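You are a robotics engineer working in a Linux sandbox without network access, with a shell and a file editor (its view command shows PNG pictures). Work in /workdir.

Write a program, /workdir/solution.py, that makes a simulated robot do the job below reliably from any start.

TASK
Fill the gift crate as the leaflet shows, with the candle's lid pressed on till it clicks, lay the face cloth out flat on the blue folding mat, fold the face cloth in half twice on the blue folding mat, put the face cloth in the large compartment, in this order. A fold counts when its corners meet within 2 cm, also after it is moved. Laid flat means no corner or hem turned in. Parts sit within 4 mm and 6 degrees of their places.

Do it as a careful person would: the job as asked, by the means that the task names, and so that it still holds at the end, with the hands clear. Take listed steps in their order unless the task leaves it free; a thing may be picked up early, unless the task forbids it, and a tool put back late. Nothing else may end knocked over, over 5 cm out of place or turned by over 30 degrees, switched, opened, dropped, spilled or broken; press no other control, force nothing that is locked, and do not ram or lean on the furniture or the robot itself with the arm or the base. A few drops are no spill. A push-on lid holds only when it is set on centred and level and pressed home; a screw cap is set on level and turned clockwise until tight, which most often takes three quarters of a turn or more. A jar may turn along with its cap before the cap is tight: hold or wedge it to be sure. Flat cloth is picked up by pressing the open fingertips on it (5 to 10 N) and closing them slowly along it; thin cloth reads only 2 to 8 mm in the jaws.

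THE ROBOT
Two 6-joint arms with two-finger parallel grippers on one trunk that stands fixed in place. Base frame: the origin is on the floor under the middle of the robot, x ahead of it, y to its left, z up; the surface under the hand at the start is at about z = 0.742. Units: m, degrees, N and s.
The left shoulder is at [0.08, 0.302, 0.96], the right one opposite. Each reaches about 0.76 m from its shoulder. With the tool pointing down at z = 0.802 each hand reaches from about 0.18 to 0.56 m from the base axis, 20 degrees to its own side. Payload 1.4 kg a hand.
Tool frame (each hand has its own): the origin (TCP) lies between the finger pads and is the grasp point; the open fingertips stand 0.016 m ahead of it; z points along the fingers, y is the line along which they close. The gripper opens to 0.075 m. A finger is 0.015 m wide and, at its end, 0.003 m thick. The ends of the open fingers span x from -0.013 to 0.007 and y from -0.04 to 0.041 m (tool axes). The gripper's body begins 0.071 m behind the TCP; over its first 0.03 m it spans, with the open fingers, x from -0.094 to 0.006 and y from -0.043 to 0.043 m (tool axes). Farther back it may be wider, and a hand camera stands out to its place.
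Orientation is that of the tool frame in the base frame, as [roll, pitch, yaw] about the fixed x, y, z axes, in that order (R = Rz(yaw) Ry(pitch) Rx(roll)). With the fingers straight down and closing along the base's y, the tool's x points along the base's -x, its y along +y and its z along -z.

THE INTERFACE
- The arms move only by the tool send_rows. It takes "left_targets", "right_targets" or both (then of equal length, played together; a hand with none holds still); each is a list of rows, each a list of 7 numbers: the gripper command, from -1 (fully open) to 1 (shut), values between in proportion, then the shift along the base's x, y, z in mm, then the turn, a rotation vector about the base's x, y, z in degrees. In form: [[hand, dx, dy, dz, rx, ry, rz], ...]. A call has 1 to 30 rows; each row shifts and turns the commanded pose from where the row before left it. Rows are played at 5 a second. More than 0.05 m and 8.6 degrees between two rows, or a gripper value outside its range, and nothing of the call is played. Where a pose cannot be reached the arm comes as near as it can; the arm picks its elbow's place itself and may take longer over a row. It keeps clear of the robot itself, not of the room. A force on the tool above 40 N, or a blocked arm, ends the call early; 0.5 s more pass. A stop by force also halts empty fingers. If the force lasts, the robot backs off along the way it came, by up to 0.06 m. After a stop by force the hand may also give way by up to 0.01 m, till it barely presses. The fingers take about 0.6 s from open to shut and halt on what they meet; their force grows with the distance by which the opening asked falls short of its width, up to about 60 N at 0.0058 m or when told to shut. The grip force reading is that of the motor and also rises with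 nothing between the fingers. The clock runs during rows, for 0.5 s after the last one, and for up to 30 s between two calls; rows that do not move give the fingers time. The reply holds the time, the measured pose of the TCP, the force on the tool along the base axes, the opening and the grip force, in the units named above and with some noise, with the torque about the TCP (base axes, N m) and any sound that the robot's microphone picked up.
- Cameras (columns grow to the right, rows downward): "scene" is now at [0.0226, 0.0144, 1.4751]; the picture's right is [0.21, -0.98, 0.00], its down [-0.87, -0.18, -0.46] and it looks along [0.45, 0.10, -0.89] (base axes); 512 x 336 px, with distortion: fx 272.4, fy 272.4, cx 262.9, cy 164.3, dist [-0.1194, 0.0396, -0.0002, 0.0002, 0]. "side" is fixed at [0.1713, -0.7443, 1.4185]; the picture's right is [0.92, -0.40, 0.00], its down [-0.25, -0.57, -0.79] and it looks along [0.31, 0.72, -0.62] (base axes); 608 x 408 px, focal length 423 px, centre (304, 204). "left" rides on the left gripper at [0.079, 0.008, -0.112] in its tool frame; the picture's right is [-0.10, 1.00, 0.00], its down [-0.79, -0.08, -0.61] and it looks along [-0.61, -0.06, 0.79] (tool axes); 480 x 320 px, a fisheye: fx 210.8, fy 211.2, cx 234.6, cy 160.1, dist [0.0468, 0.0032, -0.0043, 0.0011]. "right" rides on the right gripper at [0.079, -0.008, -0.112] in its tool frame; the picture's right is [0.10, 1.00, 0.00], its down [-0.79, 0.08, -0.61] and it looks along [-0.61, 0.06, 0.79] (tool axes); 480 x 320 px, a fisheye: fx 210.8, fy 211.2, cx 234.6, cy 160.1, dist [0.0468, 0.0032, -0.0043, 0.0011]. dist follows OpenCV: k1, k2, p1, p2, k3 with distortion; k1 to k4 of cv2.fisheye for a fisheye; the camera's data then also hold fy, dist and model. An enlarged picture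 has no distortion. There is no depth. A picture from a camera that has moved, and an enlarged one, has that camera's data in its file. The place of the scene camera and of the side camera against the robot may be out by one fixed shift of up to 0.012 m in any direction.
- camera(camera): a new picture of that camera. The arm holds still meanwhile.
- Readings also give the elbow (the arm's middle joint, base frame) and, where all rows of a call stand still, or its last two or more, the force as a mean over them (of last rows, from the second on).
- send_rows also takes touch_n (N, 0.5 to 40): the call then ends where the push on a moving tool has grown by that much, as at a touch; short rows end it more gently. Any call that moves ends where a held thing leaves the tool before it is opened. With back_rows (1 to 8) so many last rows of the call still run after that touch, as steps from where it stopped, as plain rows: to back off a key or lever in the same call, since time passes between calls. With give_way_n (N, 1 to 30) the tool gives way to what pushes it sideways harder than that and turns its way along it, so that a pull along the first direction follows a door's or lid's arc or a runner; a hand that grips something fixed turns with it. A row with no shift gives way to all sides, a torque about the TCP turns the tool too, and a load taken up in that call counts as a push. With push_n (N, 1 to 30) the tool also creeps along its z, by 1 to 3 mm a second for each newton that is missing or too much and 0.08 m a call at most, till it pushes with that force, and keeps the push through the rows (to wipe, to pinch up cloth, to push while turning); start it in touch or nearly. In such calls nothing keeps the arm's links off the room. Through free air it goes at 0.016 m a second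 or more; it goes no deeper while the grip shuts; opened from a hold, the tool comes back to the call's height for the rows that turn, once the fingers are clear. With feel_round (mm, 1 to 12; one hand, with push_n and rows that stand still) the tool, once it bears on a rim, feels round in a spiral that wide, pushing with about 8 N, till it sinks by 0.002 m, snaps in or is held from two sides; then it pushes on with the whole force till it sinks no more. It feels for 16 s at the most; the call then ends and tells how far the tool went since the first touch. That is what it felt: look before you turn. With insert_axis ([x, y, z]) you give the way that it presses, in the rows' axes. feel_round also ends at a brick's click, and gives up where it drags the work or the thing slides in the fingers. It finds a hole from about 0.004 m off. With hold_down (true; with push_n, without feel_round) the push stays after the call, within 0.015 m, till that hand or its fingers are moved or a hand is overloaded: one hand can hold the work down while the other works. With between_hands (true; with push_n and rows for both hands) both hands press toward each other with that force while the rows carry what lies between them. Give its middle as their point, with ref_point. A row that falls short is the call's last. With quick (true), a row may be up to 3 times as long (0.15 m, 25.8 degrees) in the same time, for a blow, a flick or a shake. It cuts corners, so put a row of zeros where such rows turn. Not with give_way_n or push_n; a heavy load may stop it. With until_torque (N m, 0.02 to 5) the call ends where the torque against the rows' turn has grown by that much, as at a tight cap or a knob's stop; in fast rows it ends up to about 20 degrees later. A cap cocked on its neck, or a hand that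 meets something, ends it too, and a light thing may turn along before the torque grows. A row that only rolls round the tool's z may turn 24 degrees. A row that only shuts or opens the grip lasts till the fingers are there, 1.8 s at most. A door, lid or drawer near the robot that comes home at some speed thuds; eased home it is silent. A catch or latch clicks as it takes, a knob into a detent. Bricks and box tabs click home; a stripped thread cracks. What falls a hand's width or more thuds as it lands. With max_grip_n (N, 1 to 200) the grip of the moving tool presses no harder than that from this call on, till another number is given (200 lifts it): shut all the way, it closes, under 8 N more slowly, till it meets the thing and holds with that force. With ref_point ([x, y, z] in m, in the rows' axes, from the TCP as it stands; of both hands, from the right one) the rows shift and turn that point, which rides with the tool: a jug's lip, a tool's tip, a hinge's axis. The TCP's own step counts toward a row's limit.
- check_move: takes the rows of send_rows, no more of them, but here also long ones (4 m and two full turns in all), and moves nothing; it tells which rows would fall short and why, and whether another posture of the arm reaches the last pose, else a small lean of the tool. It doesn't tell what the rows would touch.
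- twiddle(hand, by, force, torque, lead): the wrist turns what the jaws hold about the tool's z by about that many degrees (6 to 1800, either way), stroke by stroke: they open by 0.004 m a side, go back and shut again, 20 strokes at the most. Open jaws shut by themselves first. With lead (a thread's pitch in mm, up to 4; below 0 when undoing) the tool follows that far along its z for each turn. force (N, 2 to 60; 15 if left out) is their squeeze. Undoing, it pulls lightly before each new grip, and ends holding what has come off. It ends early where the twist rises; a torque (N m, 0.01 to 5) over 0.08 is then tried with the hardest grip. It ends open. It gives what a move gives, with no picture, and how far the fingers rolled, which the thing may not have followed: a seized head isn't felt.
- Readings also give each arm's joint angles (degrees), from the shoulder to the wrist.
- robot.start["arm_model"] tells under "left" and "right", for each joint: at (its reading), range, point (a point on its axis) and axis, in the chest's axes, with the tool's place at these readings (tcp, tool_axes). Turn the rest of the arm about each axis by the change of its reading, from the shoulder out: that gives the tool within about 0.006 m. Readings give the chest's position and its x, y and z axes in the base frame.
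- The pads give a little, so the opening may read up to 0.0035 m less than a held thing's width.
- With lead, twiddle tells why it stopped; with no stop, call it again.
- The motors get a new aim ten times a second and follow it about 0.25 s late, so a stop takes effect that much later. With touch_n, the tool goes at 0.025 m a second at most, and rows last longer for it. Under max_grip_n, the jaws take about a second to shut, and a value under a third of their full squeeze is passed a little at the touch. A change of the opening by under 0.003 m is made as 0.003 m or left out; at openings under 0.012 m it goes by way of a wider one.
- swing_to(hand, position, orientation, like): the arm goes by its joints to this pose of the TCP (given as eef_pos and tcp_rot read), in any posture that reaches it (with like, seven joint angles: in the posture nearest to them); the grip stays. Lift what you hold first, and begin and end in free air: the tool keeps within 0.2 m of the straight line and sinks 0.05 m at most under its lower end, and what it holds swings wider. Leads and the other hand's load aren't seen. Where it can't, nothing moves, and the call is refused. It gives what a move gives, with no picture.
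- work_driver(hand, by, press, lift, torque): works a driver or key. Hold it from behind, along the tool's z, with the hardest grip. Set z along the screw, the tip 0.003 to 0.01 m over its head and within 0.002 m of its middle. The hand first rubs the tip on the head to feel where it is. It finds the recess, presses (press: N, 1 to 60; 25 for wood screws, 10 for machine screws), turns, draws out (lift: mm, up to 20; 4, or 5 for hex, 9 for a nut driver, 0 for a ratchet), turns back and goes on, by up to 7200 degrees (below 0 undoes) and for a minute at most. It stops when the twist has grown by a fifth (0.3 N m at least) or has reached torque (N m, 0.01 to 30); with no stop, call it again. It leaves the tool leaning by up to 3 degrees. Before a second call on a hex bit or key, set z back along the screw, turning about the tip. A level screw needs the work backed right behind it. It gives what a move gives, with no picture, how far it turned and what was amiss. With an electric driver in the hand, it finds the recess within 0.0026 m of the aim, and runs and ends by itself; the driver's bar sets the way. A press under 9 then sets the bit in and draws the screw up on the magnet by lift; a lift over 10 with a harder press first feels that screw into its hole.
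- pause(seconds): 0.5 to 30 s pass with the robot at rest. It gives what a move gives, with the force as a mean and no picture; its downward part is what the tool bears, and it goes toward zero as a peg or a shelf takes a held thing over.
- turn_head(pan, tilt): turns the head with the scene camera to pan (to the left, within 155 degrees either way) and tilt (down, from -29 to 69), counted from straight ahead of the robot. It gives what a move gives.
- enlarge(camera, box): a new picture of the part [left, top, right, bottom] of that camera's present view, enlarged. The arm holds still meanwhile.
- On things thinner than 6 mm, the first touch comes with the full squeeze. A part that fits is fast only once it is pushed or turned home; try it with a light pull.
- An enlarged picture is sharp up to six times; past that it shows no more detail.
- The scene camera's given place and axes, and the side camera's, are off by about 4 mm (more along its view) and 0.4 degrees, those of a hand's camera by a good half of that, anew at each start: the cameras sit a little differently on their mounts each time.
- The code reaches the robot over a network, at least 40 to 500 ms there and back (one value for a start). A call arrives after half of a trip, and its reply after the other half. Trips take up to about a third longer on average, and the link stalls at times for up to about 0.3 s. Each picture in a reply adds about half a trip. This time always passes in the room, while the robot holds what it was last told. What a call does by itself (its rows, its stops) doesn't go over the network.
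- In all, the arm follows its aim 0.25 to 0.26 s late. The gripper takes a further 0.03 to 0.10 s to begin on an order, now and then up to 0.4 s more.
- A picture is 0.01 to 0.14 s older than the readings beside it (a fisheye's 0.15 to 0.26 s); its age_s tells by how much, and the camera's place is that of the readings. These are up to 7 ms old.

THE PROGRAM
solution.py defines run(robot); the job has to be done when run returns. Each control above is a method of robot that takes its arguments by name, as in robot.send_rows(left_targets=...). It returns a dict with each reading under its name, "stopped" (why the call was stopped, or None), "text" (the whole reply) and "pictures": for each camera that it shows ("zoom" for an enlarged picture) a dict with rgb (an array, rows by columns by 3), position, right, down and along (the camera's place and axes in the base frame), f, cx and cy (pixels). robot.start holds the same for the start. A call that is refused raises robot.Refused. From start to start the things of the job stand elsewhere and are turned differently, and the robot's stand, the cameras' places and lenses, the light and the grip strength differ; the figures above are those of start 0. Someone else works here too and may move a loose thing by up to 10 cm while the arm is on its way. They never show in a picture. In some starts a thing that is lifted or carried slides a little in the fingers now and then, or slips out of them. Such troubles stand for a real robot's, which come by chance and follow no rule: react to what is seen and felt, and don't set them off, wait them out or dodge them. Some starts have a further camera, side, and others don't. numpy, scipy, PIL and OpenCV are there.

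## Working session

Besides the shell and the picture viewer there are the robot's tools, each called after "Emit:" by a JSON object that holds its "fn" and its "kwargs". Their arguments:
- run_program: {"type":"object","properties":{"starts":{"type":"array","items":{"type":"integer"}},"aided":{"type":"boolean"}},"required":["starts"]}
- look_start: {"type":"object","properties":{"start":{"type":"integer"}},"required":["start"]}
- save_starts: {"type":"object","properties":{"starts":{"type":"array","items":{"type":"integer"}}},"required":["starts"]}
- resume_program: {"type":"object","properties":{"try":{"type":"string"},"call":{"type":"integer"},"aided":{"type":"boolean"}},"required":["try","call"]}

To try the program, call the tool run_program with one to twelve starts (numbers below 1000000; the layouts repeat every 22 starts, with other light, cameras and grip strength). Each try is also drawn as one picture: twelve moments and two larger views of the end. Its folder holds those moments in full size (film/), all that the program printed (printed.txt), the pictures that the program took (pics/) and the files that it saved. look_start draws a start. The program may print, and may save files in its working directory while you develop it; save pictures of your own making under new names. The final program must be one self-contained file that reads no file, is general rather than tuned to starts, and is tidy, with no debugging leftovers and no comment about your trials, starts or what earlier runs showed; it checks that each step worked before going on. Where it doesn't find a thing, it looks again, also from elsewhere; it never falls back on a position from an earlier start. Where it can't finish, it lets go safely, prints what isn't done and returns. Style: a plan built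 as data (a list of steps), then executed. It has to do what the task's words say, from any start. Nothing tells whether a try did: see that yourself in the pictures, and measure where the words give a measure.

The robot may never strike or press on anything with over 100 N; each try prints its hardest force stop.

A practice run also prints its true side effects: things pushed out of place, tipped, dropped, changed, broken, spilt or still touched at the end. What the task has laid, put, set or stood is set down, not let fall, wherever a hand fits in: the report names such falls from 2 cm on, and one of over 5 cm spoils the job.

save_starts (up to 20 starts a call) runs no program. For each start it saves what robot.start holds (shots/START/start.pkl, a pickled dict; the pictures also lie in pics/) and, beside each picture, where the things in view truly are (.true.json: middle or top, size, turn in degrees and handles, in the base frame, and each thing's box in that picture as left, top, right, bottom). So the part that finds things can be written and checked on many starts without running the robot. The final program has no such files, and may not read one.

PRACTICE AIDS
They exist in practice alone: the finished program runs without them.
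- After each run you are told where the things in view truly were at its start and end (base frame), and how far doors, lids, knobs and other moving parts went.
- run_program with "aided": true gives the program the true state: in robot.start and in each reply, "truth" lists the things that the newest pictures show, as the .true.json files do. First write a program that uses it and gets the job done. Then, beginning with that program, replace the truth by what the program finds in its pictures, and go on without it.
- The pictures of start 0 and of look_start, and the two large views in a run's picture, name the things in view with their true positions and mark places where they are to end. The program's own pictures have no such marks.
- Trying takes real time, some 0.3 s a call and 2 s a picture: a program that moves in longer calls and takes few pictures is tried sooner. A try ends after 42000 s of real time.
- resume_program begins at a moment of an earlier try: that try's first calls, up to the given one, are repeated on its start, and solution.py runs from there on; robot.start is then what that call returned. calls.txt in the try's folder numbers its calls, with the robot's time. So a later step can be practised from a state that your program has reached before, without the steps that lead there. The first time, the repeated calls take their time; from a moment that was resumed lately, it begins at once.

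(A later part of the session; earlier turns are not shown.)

```bash
cd /workdir && cat dev/x.py dev/job.py dev/instr.py dev/rig.py dev/mock.py dev/sum.sh dev/lg.sh dev/tr.py dev/show.py dev/ed.py dev/base.py
```

```text
from job import *
@trial
def run(rec):
    b=begin(rec,380,3)
    if START%2: FITS['lid'].slant=0; FITS['lid'].back=0
    b.calibrate(); k=Packer(b)
    for n in ORDER:
        if n in('divider','lip balm'): b.survey()
        k.pack(n); save_state(rec,b)
from instr import *
S=load(); globals().update({k:v for k,v in S.__dict__.items() if not k.startswith('__')})
START=int(os.getcwd().split('start')[-1]) if 'start' in os.getcwd() else 0
class Quit(BaseException): pass
def save_state(rec,b,extra=None):
    r=b.rig.robot; b.rig.robot=None
    pickle.dump((b,extra,rec.truth,rec.n),open('state_%d.pkl'%rec.n,'wb')); b.rig.robot=r; rec.log('CHECKPOINT',rec.n)
def begin(rec,seconds=1e9,troubles=99):
    ctx={}; w=instrument(S,rec,ctx); t0=rec.clock; n=[0]
    def pr(*a):
        rec.log('PRINT',*a); n[0]+=1
        if n[0]>troubles: raise Quit
    S.print=pr
    def guard(*a,**k):
        if rec.clock-t0>seconds: raise Quit
    w(S.Rig,'call',pre=guard)
    if rec.start['clock']>1:
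        b,extra=restore(rec); del b.robot; b.rig.robot=rec
    else: b=S.Bench(rec)
    ctx['bench']=b; rec.wrap=w; return b
def trial(fn):
    def f(rec):
        try: fn(rec)
        except Quit: rec.log('QUIT')
    return guarded(f)
ORDER=('divider','insert','lip balm','lotion','shower gel','candle','bath salts','lid')
"""dev logging by monkeypatching"""
from rig import *
NAMES={'crate':'gift crate','divider':'crate divider','insert':'cork insert','shower gel':'shower gel bottle','lotion':'lotion bottle','lip balm':'lip balm stick','bath salts':'bath salts jar','candle':'travel candle','lid':'candle lid'}
def instrument(S,rec,ctx):
    log=rec.log; S.print=lambda *a:log('PRINT',*a); tf=open('tracks.pkl','wb')
    mm=lambda v:(np.asarray(v)*1000).round(1)
    def verr(part,pose):
        t=rec.truth.get(NAMES[part.name]); b=ctx.get('bench')
        if t is None or b is None: return ''
        off=np.array(rec.truth['blue folding mat']['top']); p=b.mat.local(pose(part.middle))+off
        y='' if part.round else ' yaw %.1f'%S.wrap(pose.yaw-b.mat.yaw-t['yaw']-90*(part.name=='crate'),180)
        return 'err %s%s lean %.1f/%s'%(mm(p-t['centre']),y,pose.lean,t['tilt'])
    tr=S.track
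    def track(view,part,guess,unc,others=()):
        s=tr(view,part,guess,unc,others)
        if not ctx.get('quiet'):
            log('   track',part.name,'q %.2f'%s.quality,'moved',mm(s.pose(part.middle)-guess(part.middle)),'%.1f°'%guess.angle_to(s.pose),verr(part,s.pose))
            pickle.dump(dict(n=getattr(view,'n',None),cam=getattr(view,'cam',None),gains=getattr(view,'g',1),view=(view.pose.p,view.pose.R),part=part.name,guess=(guess.p,guess.R),unc=unc,pose=(s.pose.p,s.pose.R),q=s.quality,others={o.name:(o.pose.p,o.pose.R) for o in others if o.pose is not None}),tf); tf.flush()
        return s
    S.track=track
    sp=S.spot
    def spot(view,part,others,fallen=False):
        ctx['quiet']=1; s=sp(view,part,others,fallen); ctx['quiet']=0
        if s and s.quality>.4: log('   spot',part.name,fallen,'q %.2f'%s.quality,verr(part,s.pose))
        return s
    S.spot=spot
    def wrapm(cls,name,pre=None,post=None):
        f=getattr(cls,name)
        def g(self,*a,**k):
            if pre: pre(self,*a,**k)
            r=f(self,*a,**k)
            if post: post(r,self,*a,**k)
            return r
        setattr(cls,name,g)
    def tag(v,self,camera,*a,**k): v.n=rec.n; v.cam=camera; v.g=self.gains[camera]
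    wrapm(S.Rig,'look',post=tag)
    def st(r,self,arm,pose,*a,**k):
        pose=pose[-1] if isinstance(pose,list) else pose
        log('   guide',arm.hand[0],'z %.4f off'%pose.p[2],mm(arm.pose.p-pose.p),np.degrees(S.rotvec(arm.pose.R@pose.R.T)).round(1),'F',arm.force.round(),'o',arm.opening)
    wrapm(S.Rig,'guide',post=st)
    wrapm(S.Rig,'grip',post=lambda r,self,w,*a,**k:log('   grip',{h:(round(float(x),4),self.arms[h].opening,self.reply.get(h+'_grasp_force')) for h,x in w.items()}))
    def lag(r,self,t,*a,**k):
        for h in t: a=self.arms[h]; log('   travel',h[0],t[h].p.round(3),'m %.1f'%a.margin(t[h]),'lag',np.degrees(a.chain.inverse(a.command)[0]-a.chain.inverse(a.reading)[0]).round(2),'o',a.opening)
    wrapm(S.Bench,'travel',post=lag)
    def att(T): return 'hd %.0f tilt %.0f'%(S.bearing(np.cross(T.R[:,1],S.UP)),np.degrees(np.arctan2(-T.R[2,0],-T.R[2,2])))
    wrapm(S.Packer,'pick',pre=lambda self,part,c:log(' PICK',part.name,c.arm.hand,att(part.pose@c.grip),'->',att(c.place@c.grip),'tip',mm(c.hold.tool(S.TIP)),'w',c.hold.width,'final',c.final))
    for n in('seat','set_down','free_hands','let_go','press_lid','inspect'): wrapm(S.Packer,n,pre=lambda *a,n=n,**k:log(' '+n.upper()))
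    wrapm(S.Packer,'has_gone_in',post=lambda r,self,arm:log(' GONE_IN',r,mm((self.goal(arm.load).inv()@arm.load.pose).p)))
    wrapm(S.Bench,'find',pre=lambda self,p:log(' FIND',p.name))
    wrapm(S.Packer,'pack',pre=lambda self,n:log('PACK',n),post=lambda r,self,n:log('HOME',n,mm((self.goal(self.parts[n]).inv()@self.parts[n].pose).p),{k:v for k,v in rec.truth.get(NAMES[n],{}).items() if k not in('name','size','box')}))
    ps=S.plan_slide
    def plan_slide(part,*a):
        r=ps(part,*a)
        if r: log(' SLIDE',part.name,r[0].hand,mm(part.pose.local(r[1](S.TIP))),r[1].R[:,2].round(2),mm(r[2]),'to',r[3].p.round(3),round(r[3].yaw))
        return r
    S.plan_slide=plan_slide
    return wrapm
"""dev helpers: load src as one module, record calls, replay them"""
import os
for k in('OMP_NUM_THREADS','OPENBLAS_NUM_THREADS'): os.environ[k]='1'
import glob,sys,types,pickle,time,traceback,numpy as np,cv2
np.set_printoptions(precision=4,suppress=True,linewidth=200)
def load(src='/workdir/src'):
    m=types.ModuleType('sol'); sys.modules['sol']=m
    for f in sorted(glob.glob(src+'/*.py')): exec(compile(open(f).read(),f,'exec'),m.__dict__)
    return m
def pack(r):
    r=dict(r); r['pictures']={k:{**p,'rgb':cv2.imencode('.png',p['rgb'],[cv2.IMWRITE_PNG_COMPRESSION,1])[1]} for k,p in r['pictures'].items()}; return r
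def unpack(r):
    r=dict(r); r['pictures']={k:{**p,'rgb':cv2.imdecode(p['rgb'],1)} for k,p in r['pictures'].items()}; return r
class Rec:
    def __init__(s,robot):
        s.r=robot; s.start=robot.start; s.Refused=robot.Refused; s.n=0; s.clock=s.start.get('clock',0); s.truth={}
        s.f=open('calls.pkl','wb'); s.t=open('log.txt','w'); s.t0=time.time(); s._save('start',{},s.start)
    def _save(s,name,k,r):
        for t in r.get('truth',[]): s.truth[t['name']]=t
        pickle.dump((name,k,{**pack(r),'n':s.n}),s.f); s.f.flush()
    def log(s,*a): print(f'[{s.n} {s.clock:.0f}s]',*a,file=s.t,flush=True)
    def __getattr__(s,name):
        if name.startswith('__'): raise AttributeError(name)
        def f(**k):
            r=getattr(s.r,name)(**k); s.n+=1; s.clock=r.get('clock',s.clock); s._save(name,k,r)
            extra=[l for l in r['text'].split('\n') if not l.startswith(('left_','right_','clock','chest','head','left joints','right joints','taken','stops so far','stopped in')) and 'times; it' not in l]
            if r['stopped'] or extra: s.log('  !',name,r['stopped'],extra)
            return r
        return f
def calls(d):
    f=open(d+'/calls.pkl','rb'); o=[]
    while True:
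        try: o.append(pickle.load(f))
        except Exception: return o
def guarded(fn):
    def run(robot):
        rec=Rec(robot)
        try: fn(rec)
        except Exception: rec.log(traceback.format_exc()); print('EXC',traceback.format_exc()[-200:])
        rec.log('END wall %.0f cpu %.0f'%(time.time()-rec.t0,time.process_time()))
    return run

class Replay:
    """stands in for Rec, answering from a recording"""
    def __init__(s,d):
        s.C=calls(d); s.n=0; s.truth={}; s.start=s._get(); s.Refused=RuntimeError; s.clock=0
    def _get(s):
        r=unpack(s.C[s.n][2])
        for t in r.get('truth',[]): s.truth[t['name']]=t
        return r
    def log(s,*a): pass
    def __getattr__(s,name):
        if name.startswith('__'): raise AttributeError(name)
        def f(**k):
            s.n+=1; assert s.C[s.n][0]==name,(s.n,name,s.C[s.n][0]); return s._get()
        return f
def checkpoint(rec,g,extra,name=None):
    r=g.robot; g.robot=None
    pickle.dump((g,extra,rec.truth,rec.n),open(name or 'state_%d.pkl'%rec.n,'wb')); g.robot=r; rec.log('CHECKPOINT',rec.n)
def restore(rec):
    """finds the checkpoint whose readings match robot.start"""
    best=None
    for f in glob.glob('/workdir/runs/*/state_*.pkl'):
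        d=os.path.dirname(f); n=int(f.split('_')[-1][:-4])
        try: t=[float(l.split()[1]) for l in open(d+'/calls.txt') if l.split()[0]==str(n)][0]
        except Exception: continue
        if d.split('start')[-1]!=os.getcwd().split('start')[-1]: continue
        e=abs(t-rec.start['clock'])
        if best is None or e<best[0]: best=(e,f)
    g,extra,truth,n=pickle.load(open(best[1],'rb')); g.robot=rec; rec.n=n; rec.truth={**truth,**rec.truth}; rec.log('restored',best)
    return g,extra
"""kinematic dry run with perfect perception"""
import sys; sys.path.insert(0,'/workdir/dev')
from instr import *
import json
from scipy.spatial.transform import Rotation as Rot
def layout(i):
    T={}
    for f in glob.glob(f'/workdir/shots/{i}/pics/*.true.json'):
        for t in json.load(open(f))['things']: T[t['name']]=t
    return T
class Mock:
    Refused=RuntimeError
    def __init__(s,S,i,verbose):
        s.S=S; s.start=pickle.load(open(f'/workdir/shots/{i}/start.pkl','rb')); s.n=0; s.clock=0; s.truth={}; s.v=verbose; s.i=i
        s.P={h:S.read_pose(s.start,h) for h in S.HANDS}; s.o={h:.075 for h in S.HANDS}; s.stop={h:0 for h in S.HANDS}; s.worst=1
    def log(s,*a):
        t=' '.join(str(x) for x in a)
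        if s.v or any(k in t for k in('SLIDE','PRINT','HIT')): print(s.i,'[%d %.0f]'%(s.n,s.clock),t)
    def reply(s):
        r=dict(stopped=None,text='sound: click',pictures={})
        for h,P in s.P.items(): r.update({h+'_eef_pos':P.p,h+'_tcp_rot':Rot.from_matrix(P.R).as_euler('xyz',True),h+'_opening':s.o[h],h+'_wrist_force':[0,0,0],h+'_joint angles':0})
        return r
    def send_rows(s,**k):
        S=s.S; s.n+=1
        for h in S.HANDS:
            for r in k.get(h+'_targets',[]):
                assert S.norm(np.array(r[1:4]))<=50 and S.norm(np.array(r[4:]))<=8.6,r
                s.P[h]=S.Pose(s.P[h].p+np.array(r[1:4])/1000,S.rotation(np.radians(r[4:]))@s.P[h].R); s.o[h]=max((1-r[0])*.0375,s.stop[h])
                a=s.b.arms[h]; T=a.pose_at(a.chain.inverse(s.P[h])[0])
                for t in s.b.things(a.load):
                    f,b=S.hand_clearance(h,S.stack([T]),s.o[h],[t]); l=S.gaps_to([t],(T@a.held)(a.load.hull),0).min() if a.load and t.name not in('holder','candle') else 1
                    if min(f[0],b[0],l)<-.0025: s.log('HIT',h,t.name,f,b,l)
        s.clock+=.5+.2*max(len(k.get(h+'_targets',[])) for h in S.HANDS)
        if 'feel_round' in k: s.P['right']=s.P['right'].raised(-.008)
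        return s.reply()
    def swing_to(s,**k): return s.reply()
    pause=swing_to
def dry(i,verbose=False,shift=0):
    S=load(); T=layout(i); m=Mock(S,i,verbose); b=m.b=S.Bench(m); os.chdir('/tmp')
    for a in b.arms.values(): a.errors[9]=shift/1000; a.errors[3]=np.radians(shift/4.4)
    S.GEAR_PLAY[:]=0
    for a in b.arms.values(): a.lags*=0
    S.track=lambda v,p,g,u,o=():S.Sighting(g,u,1.)
    S.Rig.look=lambda *a,**k:types.SimpleNamespace(pose=S.Pose())
    w=instrument(S,m,{}); b.mat=S.level(T['blue folding mat']['top'])
    w(S.Packer,'pick',pre=lambda self,p,c:m.stop.__setitem__(c.arm.hand,c.hold.width))
    w(S.Packer,'let_go',post=lambda r,self,a:m.stop.__setitem__(a.hand,0))
    for n,p in b.parts.items(): t=T[NAMES[n]]; p.pose=S.level(S.at_height(t['centre'],t['foot_top_z'][0]),t['yaw']+90*(n=='crate'))
    b.fixtures['holder'].pose=b.parts['divider'].pose.at_height(.74); b.fixtures['heap'].pose=S.level(S.at_height(T['face cloth']['centre'],.74))
    b.fixtures['leaflet'].pose=S.level(b.mat([.29,0,0]))@S.Pose(R=S.about(S.EY,15))
    b.rig.move(S.PARKED); k=S.Packer(b); t=time.process_time()
    try:
        for n in('divider','insert','lip balm','lotion','shower gel','candle','bath salts','lid'): k.pack(n)
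    except S.Failed as e: print('FAILED',e)
    print(i,'clock %.0f cpu %.1f'%(m.clock,time.process_time()-t))
if __name__=='__main__':
    if len(sys.argv)>2: dry(int(sys.argv[2]),True,float(sys.argv[1]))
    else:
        for i in range(22): dry(i,False,float(sys.argv[1]))
# sum.sh RUN [pattern]: one-screen digest of a batch
for d in /workdir/runs/$1_start*; do echo "== ${d##*start}: $(grep -E "${2:-PRINT|  ! |SLIDE|HOME|QUIT|Traceback|Error}" $d/log.txt | sed -E 's/HOME ([a-z ]+) \[.*/+\1/; s/(SLIDE [a-z]+).*/\1/; s/; the commanded pose is now the measured one//; s/send_rows//; s/ +/ /g' | cut -c1-130 | tr '\n' ' ')"; done
# lg.sh 014_23 from to
awk -F'[][ ]' -v a=$2 -v b=$3 '$2>=a && $2<=b' /workdir/runs/${1/_/_start}/log.txt | grep -vE "${4:-NOTHING}" | sed -E 's/ +/ /g; s/\[ /[/g; s/ \]/]/g; s/([ [-])0\./\1./g' | cut -c1-150
"""tr.py cols scale 012_23:calls ... : overlays of the logged fits (RE=1: refit with current code)"""
import sys; sys.path.insert(0,'/workdir/dev')
from job import *
from show import sheet
_C={}
def run_calls(d):
    if d not in _C: _C.clear(); _C[d]={c[2]['n']:c for c in calls('/workdir/runs/'+d.replace('_','_start'))}
    return _C[d]
def fits(d):
    f=open('/workdir/runs/'+d.replace('_','_start')+'/tracks.pkl','rb'); o=[]
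    while True:
        try: o.append({**pickle.load(f),'d':d})
        except Exception: return o
def view_of(t):
    r=unpack(run_calls(t['d'])[t['n']][2]); v=View(list(r['pictures'].values())[0],t['gains']); v.pose=Pose(*t['view']); v.truth={x['name']:x for x in r.get('truth',[])}; return v
def world_of(t):
    P=make_parts(); P['holder']=Part("holder","",[box(45,25,(0,17))])
    for n,p in t['others'].items():
        if n in P: P[n].pose=Pose(*p)
    return P
def overlay(v,part,pose,others=(),im=None):
    if im is None: im=(np.clip(v.rgb,0,1)*255).astype(np.uint8).copy()
    others=[o for o in others if o is not part and o.pose is not None]
    p,_=part.edges(pose,v.pose.p,others); u=v.project(p); u=u[v.contains(u,4)&~v.lookup(v.fingers,u)]
    sl,gaps=edge_profiles(v,part,pose,others,np.zeros((6,6)))[:2]
    if sl is None: return im
    for (x,y),g in zip(u,gaps[:,gaps.shape[1]//2]): cv2.circle(im,(int(x*8+.5),int(y*8+.5)),7,(0,255,255) if abs(g)<1.3 else (255,0,0),-1,cv2.LINE_AA,3)
    return im
if __name__=='__main__':
    cols=int(sys.argv[1]); sc=float(sys.argv[2]); ims={}
    for a in sys.argv[3:]:
        d,sel=(a+':1-9999').split(':')[:2]
        for t in fits(d):
            if any(int(p.split('-')[0])<=t['n']<=int(p.split('-')[-1]) for p in sel.split(',')):
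                v=view_of(t); P=world_of(t); k=f"{d} #{t['n']}"; pose=Pose(*t['pose'])
                if os.environ.get('RE'): pose=track(v,P[t['part']],Pose(*t['guess']),t['unc'],P.values()).pose
                ims[k]=overlay(v,P[t['part']],pose,P.values(),ims.get(k))
    sheet(list(ims.items()),'/workdir/view/a.png',cols,int(480*sc),int(320*sc)); print(len(ims))
# show.py rundir out cols scale calls(e.g. 5-20,33)
import sys; sys.path.insert(0,'/workdir/dev')
from rig import *
def sheet(ims,out,cols,w=512,h=340):
    M=np.zeros((h*((len(ims)+cols-1)//cols),w*cols,3),np.uint8)
    for k,(n,im) in enumerate(ims):
        s=min(w/im.shape[1],h/im.shape[0]); im=cv2.resize(im,(int(im.shape[1]*s),int(im.shape[0]*s)),interpolation=cv2.INTER_AREA if s<1 else cv2.INTER_CUBIC)
        cv2.putText(im,str(n),(3,14),0,.5,(255,255,255),3);cv2.putText(im,str(n),(3,14),0,.5,(255,0,0),1)
        M[k//cols*h:k//cols*h+im.shape[0],k%cols*w:k%cols*w+im.shape[1]]=im
    cv2.imwrite(out,M[...,::-1])
if __name__=='__main__':
    cols=int(sys.argv[1]); sc=float(sys.argv[2]); ims=[]
    for a in sys.argv[3:]:
        d,sel=(a+':1-9999').split(':')[:2]; C=calls('/workdir/runs/'+d.replace('_','_start'))
        for part in sel.split(','):
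            x=[int(v) for v in part.split('-')]
            for j,c in enumerate(C):
                i=c[2].get('n',j)
                if x[0]<=i<=x[-1]:
                    for k,p in unpack(c[2])['pictures'].items(): ims.append((f'{d} #{i}',p['rgb']))
    sheet(ims,'/workdir/view/a.png',cols,int(512*sc),int(340*sc)); print(len(ims))
def sub(f,*pairs):
    p='/workdir/'+f; s=open(p).read()
    for a,b in zip(pairs[::2],pairs[1::2]):
        if isinstance(a,tuple):
            assert s.count(a[0])==1,(f,a[0],s.count(a[0])); i=s.index(a[0]); j=s.index(a[1],i+1) if a[1] else len(s); s=s[:i]+b+s[j:]
        else:
            assert s.count(a)==1,(f,a,s.count(a)); s=s.replace(a,b)
    open(p,'w').write(s)
import numpy as np, time, pickle, cv2
from scipy.spatial.transform import Rotation as Rot
def rv(v): return Rot.from_rotvec(v).as_matrix()
def logr(R): return Rot.from_matrix(R).as_rotvec()
def Rz(d): return rv([0,0,np.radians(d)])
def Ry(d): return rv([0,np.radians(d),0])
DOWN=np.diag([-1.,1,-1])
def ori(head=0,tilt=0,roll=0): return Rz(head)@Ry(-tilt)@DOWN@Rz(roll)
def proj(c,P):
    P=np.atleast_2d(P)-c['position']
    x=P@c['right']/(P@c['along']); y=P@c['down']/(P@c['along'])
    if c.get('model')=='radial':
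        k=c['dist']; r=x*x+y*y; s=1+k[0]*r+k[1]*r*r; x=x*s;y=y*s
    if c.get('model')=='fisheye':
        k=c['dist']; r=np.hypot(x,y)+1e-12; t=np.arctan(r); s=t*(1+k[0]*t**2+k[1]*t**4+k[2]*t**6+k[3]*t**8)/r; x=x*s;y=y*s
    return np.c_[c['f']*x+c['cx'],c.get('fy',c['f'])*y+c['cy']]
class Bot:
    def __init__(s,robot):
        s.r=robot; s.last=robot.start; s.log=[('start',{},robot.start)]
        s.cmd={h:s.read(h) for h in('left','right')}; s.g={'left':-1,'right':-1}
    def read(s,h): return np.array(s.last[h+'_eef_pos']),Rot.from_euler('xyz',s.last[h+'_tcp_rot'],degrees=True).as_matrix()
    def call(s,name,**k):
        t=time.time()
        r=getattr(s.r,name)(**k)
        r['wall']=(t,time.time())
        if 'clock' in r: s.last=r
        s.log.append((name,k,r)); return r
    def save(s): pickle.dump(s.log,open('log.pkl','wb'))
    def move(s,step=0.045,hold=0,opts={},**goals):
        n=1
        for h,(p,R) in goals.items():
            n=max(n,np.linalg.norm(p-s.cmd[h][0])/step,np.degrees(np.linalg.norm(logr(R@s.cmd[h][1].T)))/8.3)
        n=int(np.ceil(n)); k={}
        for h,(p,R) in goals.items():
            k[h+'_targets']=[[s.g[h],*((p-s.cmd[h][0])*1000/n),*(np.degrees(logr(R@s.cmd[h][1].T))/n)]]*n+[[s.g[h],0,0,0,0,0,0]]*hold
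            k[h+'_targets']=[[float(x) for x in r] for r in k[h+'_targets']]
            s.cmd[h]=(np.array(p,float),R)
        r=s.call('send_rows',**k,**opts)
        for h in goals:
            p,R=s.read(h)
            print(r['clock'],h,'off',np.round((p-s.cmd[h][0])*1000,1),np.round(np.degrees(logr(R@s.cmd[h][1].T)),1),r[h+'_joint angles'],r[h+'_wrist_force'],r['stopped'])
        return r
    def pic(s,c): return s.call('camera',camera=c)['pictures'][c]
    def zoom(s,c,view,P,hw,hh=None):
        u,v=proj(view,P)[0]; hh=hh or hw*.65
        H,W=view['rgb'].shape[:2]
        u=np.clip(u,hw,W-hw);v=np.clip(v,hh,H-hh)
        return s.call('enlarge',camera=c,box=[int(u-hw),int(v-hh),int(u+hw),int(v+hh)])['pictures']['zoom']
    def truth(s):
        o={}
        for _,_,r in s.log:
            for t in r.get('truth',[]): o[t['name']]=t
        return o
```

```bash
cd /workdir && cat dev/cl.py dev/exp2.py
```

```text
from rig import *
S=load(); globals().update({k:v for k,v in S.__dict__.items() if not k.startswith('__')})
TIP=np.array([.004,0,.0145])
class Lab:
    def __init__(s,rec):
        s.rec=rec; s.log=rec.log; s.g,s.mat=restore(rec); s.A=s.g.arms
    def see(s,tag,P=None,m=.18):
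        s.g.look('scene',s.mat.p if P is None else P,m); return s.say(tag)
    def say(s,tag):
        t=s.rec.truth['face cloth']; c=np.array(t['own_corners'])
        s.log('CLOTH',tag,((c-s.mat.p)*1000).round().astype(int).tolist(),t['top_z'],t['lies_open'],[a.opening for a in s.A.values()]); return c
    def hand(s,h,tag=None,m=.06):
        s.g.look(h,s.A[h].pose(TIP),m)
        if tag: return s.say(tag)
    def side(s,P,hw=70):
        v=s.g.side; u=np.clip(v.project(np.array(P,float)),[hw,hw*.67],v.size-[hw,hw*.67])
        s.rec.enlarge(camera='side',box=[int(x) for x in(u[0]-hw,u[1]-hw*.67,u[0]+hw,u[1]+hw*.67)])
    def tip(s,h,p,n,lean=0,tilt0=20,zs=(-.005,.03)):
        """jaws close along n; the fingers lean toward n by lean"""
        a=s.A[h]; rad=bearing(p-a.chain.base); hd=rad+wrap(bearing(n)+90-rad,180)
        if abs(n[0])>.8: hd=-90*SIDE[h]+wrap(bearing(n),180)
        for dev in range(0,50,5):
          for tilt in list(range(tilt0,51,5))+list(range(tilt0,-20,-5)):
            R=about(UP,dev*np.sign(wrap(rad-hd)))@about(np.cross(n,UP),lean)@attitude(hd,tilt); P=Pose(p-R@TIP,R); s.last=(dev,tilt)
            if min(a.joints_for(P.raised(z))[1] for z in zs)>2: return P
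        raise Failed('reach %s'%p)
    def nip(s,spots,bite=.035,gap=.008,stack=.004,force=8,pin=1.,tilt=20,rows=6,peek=False):
        g=s.g; W=bite+gap; lean=np.degrees(np.arcsin(stack/W))
        T={h:s.tip(h,at_height(E+n*(bite-W/2),MAT_Z+stack/2),n,lean,tilt) for h,(E,n) in spots.items()}
        for h in T: s.A[h].width=W
        g.move({h:[P.raised(.06),P.raised(.02)] for h,P in T.items()})
        g.move({h:P for h,P in T.items()},speed=.06,rest=2)
        for _ in range(3):
            need={h:force-s.A[h].force[2] for h in T}
            if max(abs(x) for x in need.values())<2.5: break
            g.move({h:s.A[h].aim.raised(-np.clip(need[h]/1800,-.003,.006)) for h in T},rest=2)
        for h in T: a=s.A[h]; s.log(h,'pressed',T[h].R[:,2],((a.pose.p-T[h].p)*1000).round(1),a.force)
        h0=list(T)[0]
        if peek: s.hand(h0)
        end={h:s.A[h].aim.shifted(pin*spots[h][1]*(W/2-stack)) for h in T}
        if peek: g.move({h:s.A[h].aim.toward(end[h],.5) for h in T},rows=rows//2,widths={h:W/2 for h in T}); s.hand(h0); rows-=rows//2
        if g.move(end,rows=rows,widths={h:0 for h in T},rest=1): g.grip({h:0 for h in T})
        for h in T: a=s.A[h]; s.log(h,'shut',a.opening,a.force,'tip in from edge',round(1000*(a.pose(TIP)-spots[h][0])@spots[h][1],1),'z',round(1000*(a.pose(TIP)[2]-MAT_Z),1))
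        return s.hand(h0,'nipped')
    def away(s,hs=HANDS):
        s.g.move({h:[s.A[h].aim.raised(.05),Pose([.36,s.mat.p[1]+.3*SIDE[h],.90],attitude(-45*SIDE[h],15))] for h in hs})
    def save(s):
        s.g.call('pause',seconds=.5); checkpoint(s.rec,s.g,s.mat)
def experiment(fn):
    return guarded(lambda rec:fn(Lab(rec)))
def flat(v): return at_height(v,0)
def carry(b,goal,n2,lean,H=.10,low=.016):
    """goal: tip end points; n2: direction of the fold"""
    P={}
    for h,q in goal.items():
        a=b.A[h]; p=a.pose(TIP); R0=a.aim.R; q=at_height(q,MAT_Z)
        yaw=wrap(bearing(n2)-bearing(R0[:,1]),180)
        for L in range(lean,-30,-5):
            P[h]=[]
            for t,z in((.05,.3*H),(.22,.78*H),(.5,H),(.78,.75*H),(.95,.35*H),(1,low)):
                R=about(np.cross(n2,UP),-L*t)@about(UP,yaw*min(1,2*t))@R0; P[h].append(Pose(p+(q-p)*t+UP*z-R@TIP,R))
            if min(a.joints_for(x)[1] for x in P[h][1:]+[P[h][-1].shifted(.045*n2)])>2: break
        b.log(h,'lean',L)
    b.g.move(P,speed=.14); h0=list(goal)[0]; b.hand(h0,'over',.1)
    for h in goal: b.log(h,'tip',((b.A[h].pose(TIP)-b.mat.p)*1000).round())
    b.g.grip({h:.024 for h in goal}); b.hand(h0,'open',.1)
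    b.g.move({h:b.A[h].aim.shifted(.045*n2) for h in goal},speed=.06); b.hand(h0,'out',.1)
def fold1(b,bite=.028,short=.03,lean=50,inset=.02,peek=False,H=.10):
    g=b.g; c=b.say('flat'); far={'left':c[3],'right':c[2]}
    e=unit(flat(c[3]-c[2])); n=np.cross(UP,e)
    c=b.nip({h:(far[h]-SIDE[h]*e*inset,n) for h in HANDS},bite,tilt=40,peek=peek)
    e=unit(flat(c[0]-c[1])); n2=np.cross(UP,e); near={'left':c[0],'right':c[1]}
    carry(b,{h:near[h]-SIDE[h]*e*inset-short*n2 for h in HANDS},n2,lean,H)
    b.away(); return b.see('fold1')
def fold2(b,h='left',bite=.035,short=.035,lean=50,inset=.05,peek=True,H=.10,**k):
    c=b.say('before2'); A,B=(c[1]+c[2])/2,(c[0]+c[3])/2
    if h=='right': A,B=B,A
    n=unit(flat(B-A)); e=np.cross(n,UP); e*=np.sign(e[0])
    A=A+n*min((c-A)@n)
    b.nip({h:(A+e*inset,n)},bite,stack=.008,tilt=20,peek=peek,**k)
    carry(b,{h:B+e*inset-short*n},n,lean,H,.026)
    b.away([h]); return b.see('fold2')
def stow(b,bite=.04,gap=.015,stack=.016,H=.11,peek=True):
    g=b.g; h='right'; a=b.A[h]; c=b.say('before stow'); t=b.rec.truth['face cloth']; cen=np.array(t['centre']); b.log(t)
    E=np.array([cen[0],c[:,1].mean()-.135,0])
    b.nip({h:(E,EY)},bite,gap,stack,tilt=20,peek=peek)
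    p=a.pose(TIP); R=a.aim.R; q=np.array(b.rec.truth['large compartment']['top'])+[0,-.035,0]
    R1=about(EX,10)@attitude(0,5)
    P=lambda x,R:Pose(x-R@TIP,R)
    g.move({h:[P(p+[0,0,.05],R),P(p+[0,-.05,H],R)]},speed=.12); b.hand(h,'lifted',.16)
    g.move({h:[P(q+[0,.12,H],R1),P(q+[0,.04,.075],R1)]},speed=.12); b.hand(h,'wall',.16)
    g.move({h:[P(q+[0,.008,.04],R1),P(q+[0,0,.012],R1)]},speed=.1); b.hand(h,'down',.16)
    g.grip({h:.04}); g.move({h:[a.aim.shifted([0,-.005,.04]),a.aim.raised(.12),Pose([.26,-.50,.95],attitude(0,10))]})
    return b.see('end',q,.14)
from rig import *
S=load(); globals().update({k:v for k,v in S.__dict__.items() if not k.startswith('__')})
def park(h): return Pose([.26,.50*SIDE[h],.95],attitude(0,10))
def setup(rec,survey=True):
    g=Rig(rec); log=rec.log; T=rec.truth
    g.move({h:park(h) for h in HANDS})
    v=g.turn_head(0,54)
    zone=np.array([[x,y,TABLE_Z] for x in np.arange(.3,.8,.02) for y in np.arange(-.55,.55,.02)])
    g.balance('scene',v,zone); free=zone[v.lookup(shrink(v.mask('table'),5),v.project(zone))]
    m=rough_mat(v)
    z=g.look('scene',m([[a*.18,b*.19,0] for a in(-1,1) for b in(-1,1)]))
    cam=locate_camera(z,m,.015,1.5)
    mat=level(T['blue folding mat']['top']); g.head_seat=z.reported.inv()@mat@m.inv()@cam
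    if survey:
        for y in(.38,0,-.38): g.look('scene',mat([[.12,y+.2,0],[.12,y-.2,0],[.36,y,0.03],[-.15,y,0]]))
        for n in T:
            if n.split()[-1] in('bottle','stick','jar','candle','lid'): g.look('scene',T[n]['centre'],.06)
            if n.split()[-1] in('insert','divider'): g.look('scene',T[n]['centre'],.11)
        g.look('scene',mat([[a*.15,-.295+b*.12,0.02] for a in(-1,1) for b in(-1,1)]))
    for i,(dx,dy,up,hd,tilt) in enumerate(((-.02,.16,.14,40,10),(.06,.16,.08,0,25),(.11,.16,.10,35,35),(0,.15,.08,95,15),(-.09,.15,.07,40,25))):
        P={}
        for h in HANDS:
            P[h]=Pose(mat([dx,dy*SIDE[h],up]),attitude(-hd*SIDE[h],tilt))
            P[h].p[2]=max(P[h].p[2],.86)
            for _ in range(20):
                if g.arms[h].joints_for(P[h])[1]<3: P[h]=P[h].shifted(-.01*EX)
        g.move(P,rest=2)
        for h in HANDS:
            a=g.arms[h]; v=g.look(h)
            if i==0: g.balance(h,v,free)
            c=locate_camera(v,mat)
            if c is None: log('no fix',h); continue
            log(h,'innov',(v.pose@a.mount.inv()).twist_to(c@a.mount.inv())*np.repeat([1000,57.3],3)); a.learn(v.reading,c)
            if i==0: g.look(h,a.pose([[0,.045,.02],[0,-.045,.02],[0,.045,-.02],[0,-.045,-.02]]),.005)
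    return g,mat
TIP=np.array([.004,0,.0145])
def tipdown(a,p,heading,tilt0=20,zs=(-.005,.05)):
    rad=bearing(p-a.chain.base); best=None
    for hd in heading+np.array([0,10,20,30,40,50,60])*np.sign(wrap(rad-heading)):
      for tilt in range(tilt0,46 if p[2]<.8 else 75,5):
        R=attitude(hd,tilt); P=Pose(p-R@TIP,R)
        if min(a.joints_for(P.raised(z))[1] for z in zs)>2: return P
    raise Failed('reach %s'%p)
def pinch(g,rec,targets,width=.04,force=8):
    for h in targets: g.arms[h].width=width
    g.move({h:[P.raised(.06),P.raised(.02)] for h,P in targets.items()})
    g.move({h:P.raised(0) for h,P in targets.items()},speed=.06,rest=2)
    for _ in range(3):
        need={h:force-g.arms[h].force[2] for h in targets}
        if max(abs(x) for x in need.values())<2.5: break
        g.move({h:g.arms[h].aim.raised(-np.clip(need[h]/2200,-.003,.004)) for h in targets},rest=2)
    for h in targets: a=g.arms[h]; rec.log(h,'pressed',((a.pose.p-targets[h].p)*1000).round(1),a.force)
    rows=[[float(x),0,0,.01*(-1)**i,0,0,0] for i,x in enumerate(np.r_[np.linspace(1-2*width/.075,1,7)[1:],1,1])]
    g.call('send_rows',**{h+'_targets':rows for h in targets})
    for h in targets: a=g.arms[h]; a.width=0; rec.log(h,'shut',a.opening,a.force)
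    h=list(targets)[0]; g.look(h,g.arms[h].pose(TIP),.06)
def side(rec,P,hw=70):
    v=View(rec.start['pictures']['side']); u=v.project(np.array(P,float)); u=np.clip(u,[hw,hw*.67],v.size-[hw,hw*.67])
    rec.enlarge(camera='side',box=[int(x) for x in(u[0]-hw,u[1]-hw*.67,u[0]+hw,u[1]+hw*.67)])
VAR={2:(.04,.015),6:(.04,.03),15:(.03,.01),20:(.03,.02),18:(.05,.02),4:(.025,.018),12:(.04,.008),7:(.04,.022)}
@guarded
def run(rec):
    W,IN=VAR[int(os.getcwd().split('start')[-1])%22]
    g,mat=setup(rec); log=rec.log; L,R=g.arms['left'],g.arms['right']; x,y=mat.p[:2]; A=g.arms
    def see(tag,P=None,m=.2):
        P=mat.p if P is None else P
        g.look('scene',P,m); t=rec.truth['face cloth']; log('CLOTH',tag,((np.array(t['own_corners'])-mat.p)*1000).round().astype(int).tolist(),t['top_z'],t['lies_open'],L.opening,R.opening); return np.array(t['own_corners'])
    def clear(hs=HANDS,w=.03):
        g.grip({h:w for h in hs}); g.move({h:A[h].aim.raised(.03) for h in hs},speed=.1); g.move({h:[A[h].aim.raised(.05),Pose([.36,y+.3*SIDE[h],.90],attitude(-45*SIDE[h],15))] for h in hs})
    c=see('start',rec.truth['face cloth']['centre'],.16); cen=np.array(rec.truth['face cloth']['centre'])
    g.move({'right':park('right')})
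    d=unit(at_height(cen-c[2],0)); P=tipdown(L,at_height(c[2]+IN*1.4*d,MAT_Z),wrap(bearing(d)+90+30,180)-30)
    pinch(g,rec,{'left':P},W)
    Q=tipdown(L,mat([-.02,.0,.03]),-30); Q2=tipdown(L,mat([.04,-.13,.012]),-30)
    g.move({'left':[P.raised(.025),Q,Q2]},speed=.15); clear(['left']); c=see('dragged')
    cen=np.array(rec.truth['face cloth']['centre'])
    def edge(cl,cr,cen):
        e=unit(at_height(cl-cr,0)); n=np.cross(UP,e); n*=np.sign(n@(cen-cr))
        return {'left':tipdown(L,at_height(cl-.015*e+IN*n,MAT_Z),bearing(-e),25),'right':tipdown(R,at_height(cr+.015*e+IN*n,MAT_Z),bearing(e),25)}
    pinch(g,rec,edge(c[3],c[2],cen),W)
    both=lambda dx,z,w:{h:tipdown(A[h],mat([dx,SIDE[h]*w/2,z]),-SIDE[h]*90,25,(0,)) for h in HANDS}
    def path(pts,**k):
        Q=[both(*p) for p in pts]; return g.move({h:[q[h] for q in Q] for h in HANDS},**k)
    g.move({h:A[h].aim.raised(.05) for h in HANDS})
    path([(-.10,.29,.225)],rest=2);see('hang',[x-.1,y,.88]); log(L.force,R.force)
    path([(-.15,.28,.225),(-.13,.22,.225),(-.02,.09,.225),(.07,.025,.225),(.10,.008,.225)],speed=.13); see('laid'); clear(); c=see('flat')
    cen=c.mean(0)
    E=edge(c[3],c[2],cen); pinch(g,rec,E,W)
    F=edge(c[0],c[1],cen)
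    arc=lambda a,b,H:[a.toward(b,s).raised(z*H) for s,z in((.04,.3),(.2,.75),(.5,1),(.8,.65),(.97,.25))]+[b.raised(.012)]
    g.move({h:arc(E[h],F[h],.10) for h in HANDS},speed=.12); see('over'); g.look('left'); clear(); c=see('fold1')
    a,b=(c[1]+c[2])/2,(c[0]+c[3])/2; e=unit(at_height(b-a,0)); n=np.cross(e,UP)
    P=tipdown(L,at_height(b+.063*n-IN*e,MAT_Z),bearing(n)); Q=tipdown(L,at_height(a+.063*n+IN*e,MAT_Z+.006),bearing(n))
    pinch(g,rec,{'left':P},W); g.move({'left':arc(P,Q,.10)},speed=.12); see('over2'); g.look('left'); clear(['left']); c=see('fold2')
    P=tipdown(R,at_height(c.mean(0)+.06*n+(IN+.003)*e,MAT_Z),bearing(n))
    pinch(g,rec,{'right':P},W+.01)
    t=lambda dy,z:tipdown(R,mat([-.035,-.295+dy,z]),0)
    g.move({'right':[P.shifted([0,.02,.06]),P.shifted([0,.04,.19]),t(.06,.19)]},speed=.12); see('carry',mat([0,-.25,.05]))
    g.move({'right':[t(.055,.12),t(0,.05),t(-.045,.022)]},speed=.1); g.look('right'); g.grip({'right':.03}); g.move({'right':[R.aim.raised(.1),park('right')]}); see('end',mat([0,-.295,0]),.15)
```

```bash
cd /workdir && bash dev/lg.sh 014_24 205 245 | cut -c1-220; grep -n "  ! " runs/014_start24/log.txt | cut -c1-420; bash dev/sum.sh 014 | cut -c1-700
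```

```text
[206 232s] spot insert False q .93 err [-.6 .1 -.5] yaw -.3 lean .0/0
[206 232s] spot insert False q .91 err [-.2 .1 -.9] yaw -.1 lean .0/0
[207 232s] track insert q .84 moved [1.5 -. -1.4] .3° err [.9 . -1.9] yaw -.0 lean .0/0
[207 232s] SLIDE insert right [-33.4 1.9 20.] [.76 .05 -.64] [4. -59.9 .] to [.762 -.304 .738] 17
[208 238s] travel r [.717 -.258 .799] m 14.6 lag [.07 .86 -.8 -.59 .63 .49] o .0
[212 242s] track insert q .93 moved [.1 -3.8 2.] .5° err [1. -3.8 .1] yaw -.4 lean .4/0
[213 243s] guide r z .7707 off [-1.5 -1. -.2] [.1 .2 -.1] F [-5. . 2.] o .0
[214 246s] guide r z .8057 off [-.4 -1. -.6] [.1 -.1 -.2] F [1. -. -2.] o .0
[214 246s] FIND insert
[216 249s] track insert q .30 moved [-2.1 -3.5 -.] 8.9° err [.5 4.9 -1.9] yaw 7.5 lean .0/0
[219 249s] spot insert False q .92 err [-.2 .2 -.6] yaw .3 lean .0/0
[220 249s] track insert q .94 moved [1.3 -.4 -1.2] .0° err [1.1 -.2 -1.8] yaw .3 lean .0/0
[220 249s] SLIDE insert right [-33.1 -.2 20.] [.77 -.02 -.64] [-12.1 -27.5 .] to [.747 -.331 .738] 16
[221 256s] travel r [.718 -.312 .799] m 14.8 lag [-.08 .51 -.64 -.37 .49 -.61] o .0
[222 256s] track insert q .91 moved [-.7 -3.7 1.4] .7° err [.4 -3.8 -.5] yaw -.4 lean .3/0
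[223 257s] guide r z .7703 off [-1.2 -.3 -.2] [-.1 .2 -.] F [-5. 1. 2.] o .0
[224 259s] guide r z .8053 off [.6 -.5 .4] [.2 -.5 .1] F [1. . -2.] o .0
[224 259s] FIND insert
[226 263s] track insert q .94 moved [7. -1.4 -.3] 11.8° err [1.6 -.2 -2.1] yaw .3 lean .0/0
[226 263s] PICK insert right hd 4 tilt 35 -> hd 0 tilt 35 tip [-72.3 . 12.] w .052 final False
[227 267s] travel r [.676 -.338 .795] m 1.8 lag [.03 1.02 -1.22 .04 .6 .88] o .0699
[231 270s] track insert q .93 moved [.6 -3.6 .8] .3° err [2.2 -3.8 -1.3] yaw -.1 lean .1/0
[232 272s] guide r z .7643 off [-1.5 -.8 -.1] [. -.1 .2] F [-3. . 1.] o .0699
[233 273s] grip {'right': (0.0, .0517, 38.0)}
[233 273s] SET_DOWN
[234 278s] ! send_rows None ["right hand out of reach, approached as far as the arm can: row 19 (row 19: the arm would meet the robot's body; short by
[234 278s] PRINT insert: a hand was stopped on its way: out of reach
[234 278s] FREE_HANDS
[237 281s] SET_DOWN
[238 283s] ! send_rows stopped in row 6 (right hand): the force on the tool passed its limit at 65 N (the readings are from after the stop) (hand on t
[238 283s] Traceback (most recent call last):
[238 283s] END wall 1063 cpu 18
269:[234 278s]   ! send_rows None ["right hand out of reach, approached as far as the arm can: row 19 (row 19: the arm would meet the robot's body; short by 0.014 m and 0.0 degrees)"]
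273:[238 283s]   ! send_rows stopped in row 6 (right hand): the force on the tool passed its limit at 65 N (the readings are from after the stop) (hand on the robot's body); the commanded pose is now the measured one []
== 22: [42 53s] +divider [47 61s] PRINT insert: the insert is no longer where it was [73 91s] +insert [136 172s] +lip balm [141 184s] PRINT lotion: the jaws did not close on the lotion [168 224s] +lotion [210 282s] +shower gel [284 380s] QUIT 
== 23: [23 24s] PRINT divider: there is no way to take the divider as it lies [54 60s] +divider [86 112s] +insert [120 160s] +lip balm [154 206s] +lotion [187 256s] +shower gel [213 290s] PRINT candle: the candle is not seen in its place [242 318s] PRINT candle: the candle is not to be seen [250 326s] PRINT candle: the candle is no longer where it was [250 326s] QUIT 
== 24: [102 109s] PRINT divider: the divider did not go in [193 214s] +divider [193 214s] SLIDE insert [207 232s] SLIDE insert [220 249s] SLIDE insert [234 278s] ! None ["right hand out of reach, approached as far as the arm can: row 19 (row 19: the arm would meet the robot's body [234 278s] PRINT insert: a hand was stopped on its way: out of reach [238 283s] ! stopped in row 6 (right hand): the force on the tool passed its limit at 65 N (the readings are from after the stop)  [238 283s] Traceback (most recent call last): Traceback (most recent call last): 
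== 25: [70 80s] +divider [124 147s] +insert [149 178s] +lip balm [179 225s] +lotion [205 267s] +shower gel [237 314s] +candle [285 381s] QUIT 
== 26: [74 89s] PRINT divider: the divider has shifted too far in the jaws [112 143s] PRINT divider: the divider is not to be seen [142 180s] PRINT divider: the divider is not to be seen [170 217s] PRINT divider: the divider is not to be seen [170 217s] QUIT 
== 27: [40 55s] +divider [79 118s] PRINT insert: the insert has shifted too far in the jaws [106 160s] +insert [127 190s] +lip balm [135 204s] ! stopped in row 4 (left hand): the held thing left the tool [] [135 204s] PRINT lotion: a hand was stopped on its way: stopped in row 4 (left hand): the held thing left the tool [144 210s] PRINT lotion: there is no way to take the lotion as it lies [147 214s] PRINT lotion: there is no way to take the lotion as it lies [147 214s] QUIT 
== 29: [89 115s] PRINT divider: the divider did not go in [145 201s] PRINT divider: the divider has shifted too far in the jaws [147 204s] ! stopped in row 2 (right hand): the held thing left the tool [] [151 215s] Traceback (most recent call last): Traceback (most recent call last): 
== 32: [51 59s] +divider [51 59s] SLIDE insert [64 76s] SLIDE insert [81 106s] PRINT insert: the hand did not get to the insert [128 171s] +insert [154 203s] +lip balm [187 250s] PRINT lotion: the lotion is not seen in its place [212 278s] +lotion [239 314s] +shower gel [244 324s] PRINT candle: the candle is no longer where it was [254 342s] PRINT candle: the candle is no longer where it was [254 342s] QUIT 
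== 35: [23 26s] SLIDE crate [29 38s] SLIDE crate [89 118s] PRINT divider: the divider has shifted too far in the jaws [163 212s] PRINT divider: the divider did not go in [305 382s] QUIT 
== 38: [68 109s] PRINT divider: the divider has shifted too far in the jaws [86 136s] PRINT divider: there is no way to take the divider as it lies [89 143s] PRINT divider: there is no way to take the divider as it lies [92 146s] PRINT divider: there is no way to take the divider as it lies [92 146s] QUIT 
== 41: [88 103s] PRINT divider: the divider did not go in [172 214s] PRINT divider: the divider did not go in [254 315s] PRINT divider: the divider did not go in [295 380s] QUIT 
== 43: [93 138s] PRINT divider: the divider did not go in [133 206s] PRINT divider: the divider is not to be seen [165 256s] PRINT divider: the divider is not to be seen [197 304s] PRINT divider: the divider is not to be seen [197 304s] QUIT 
```

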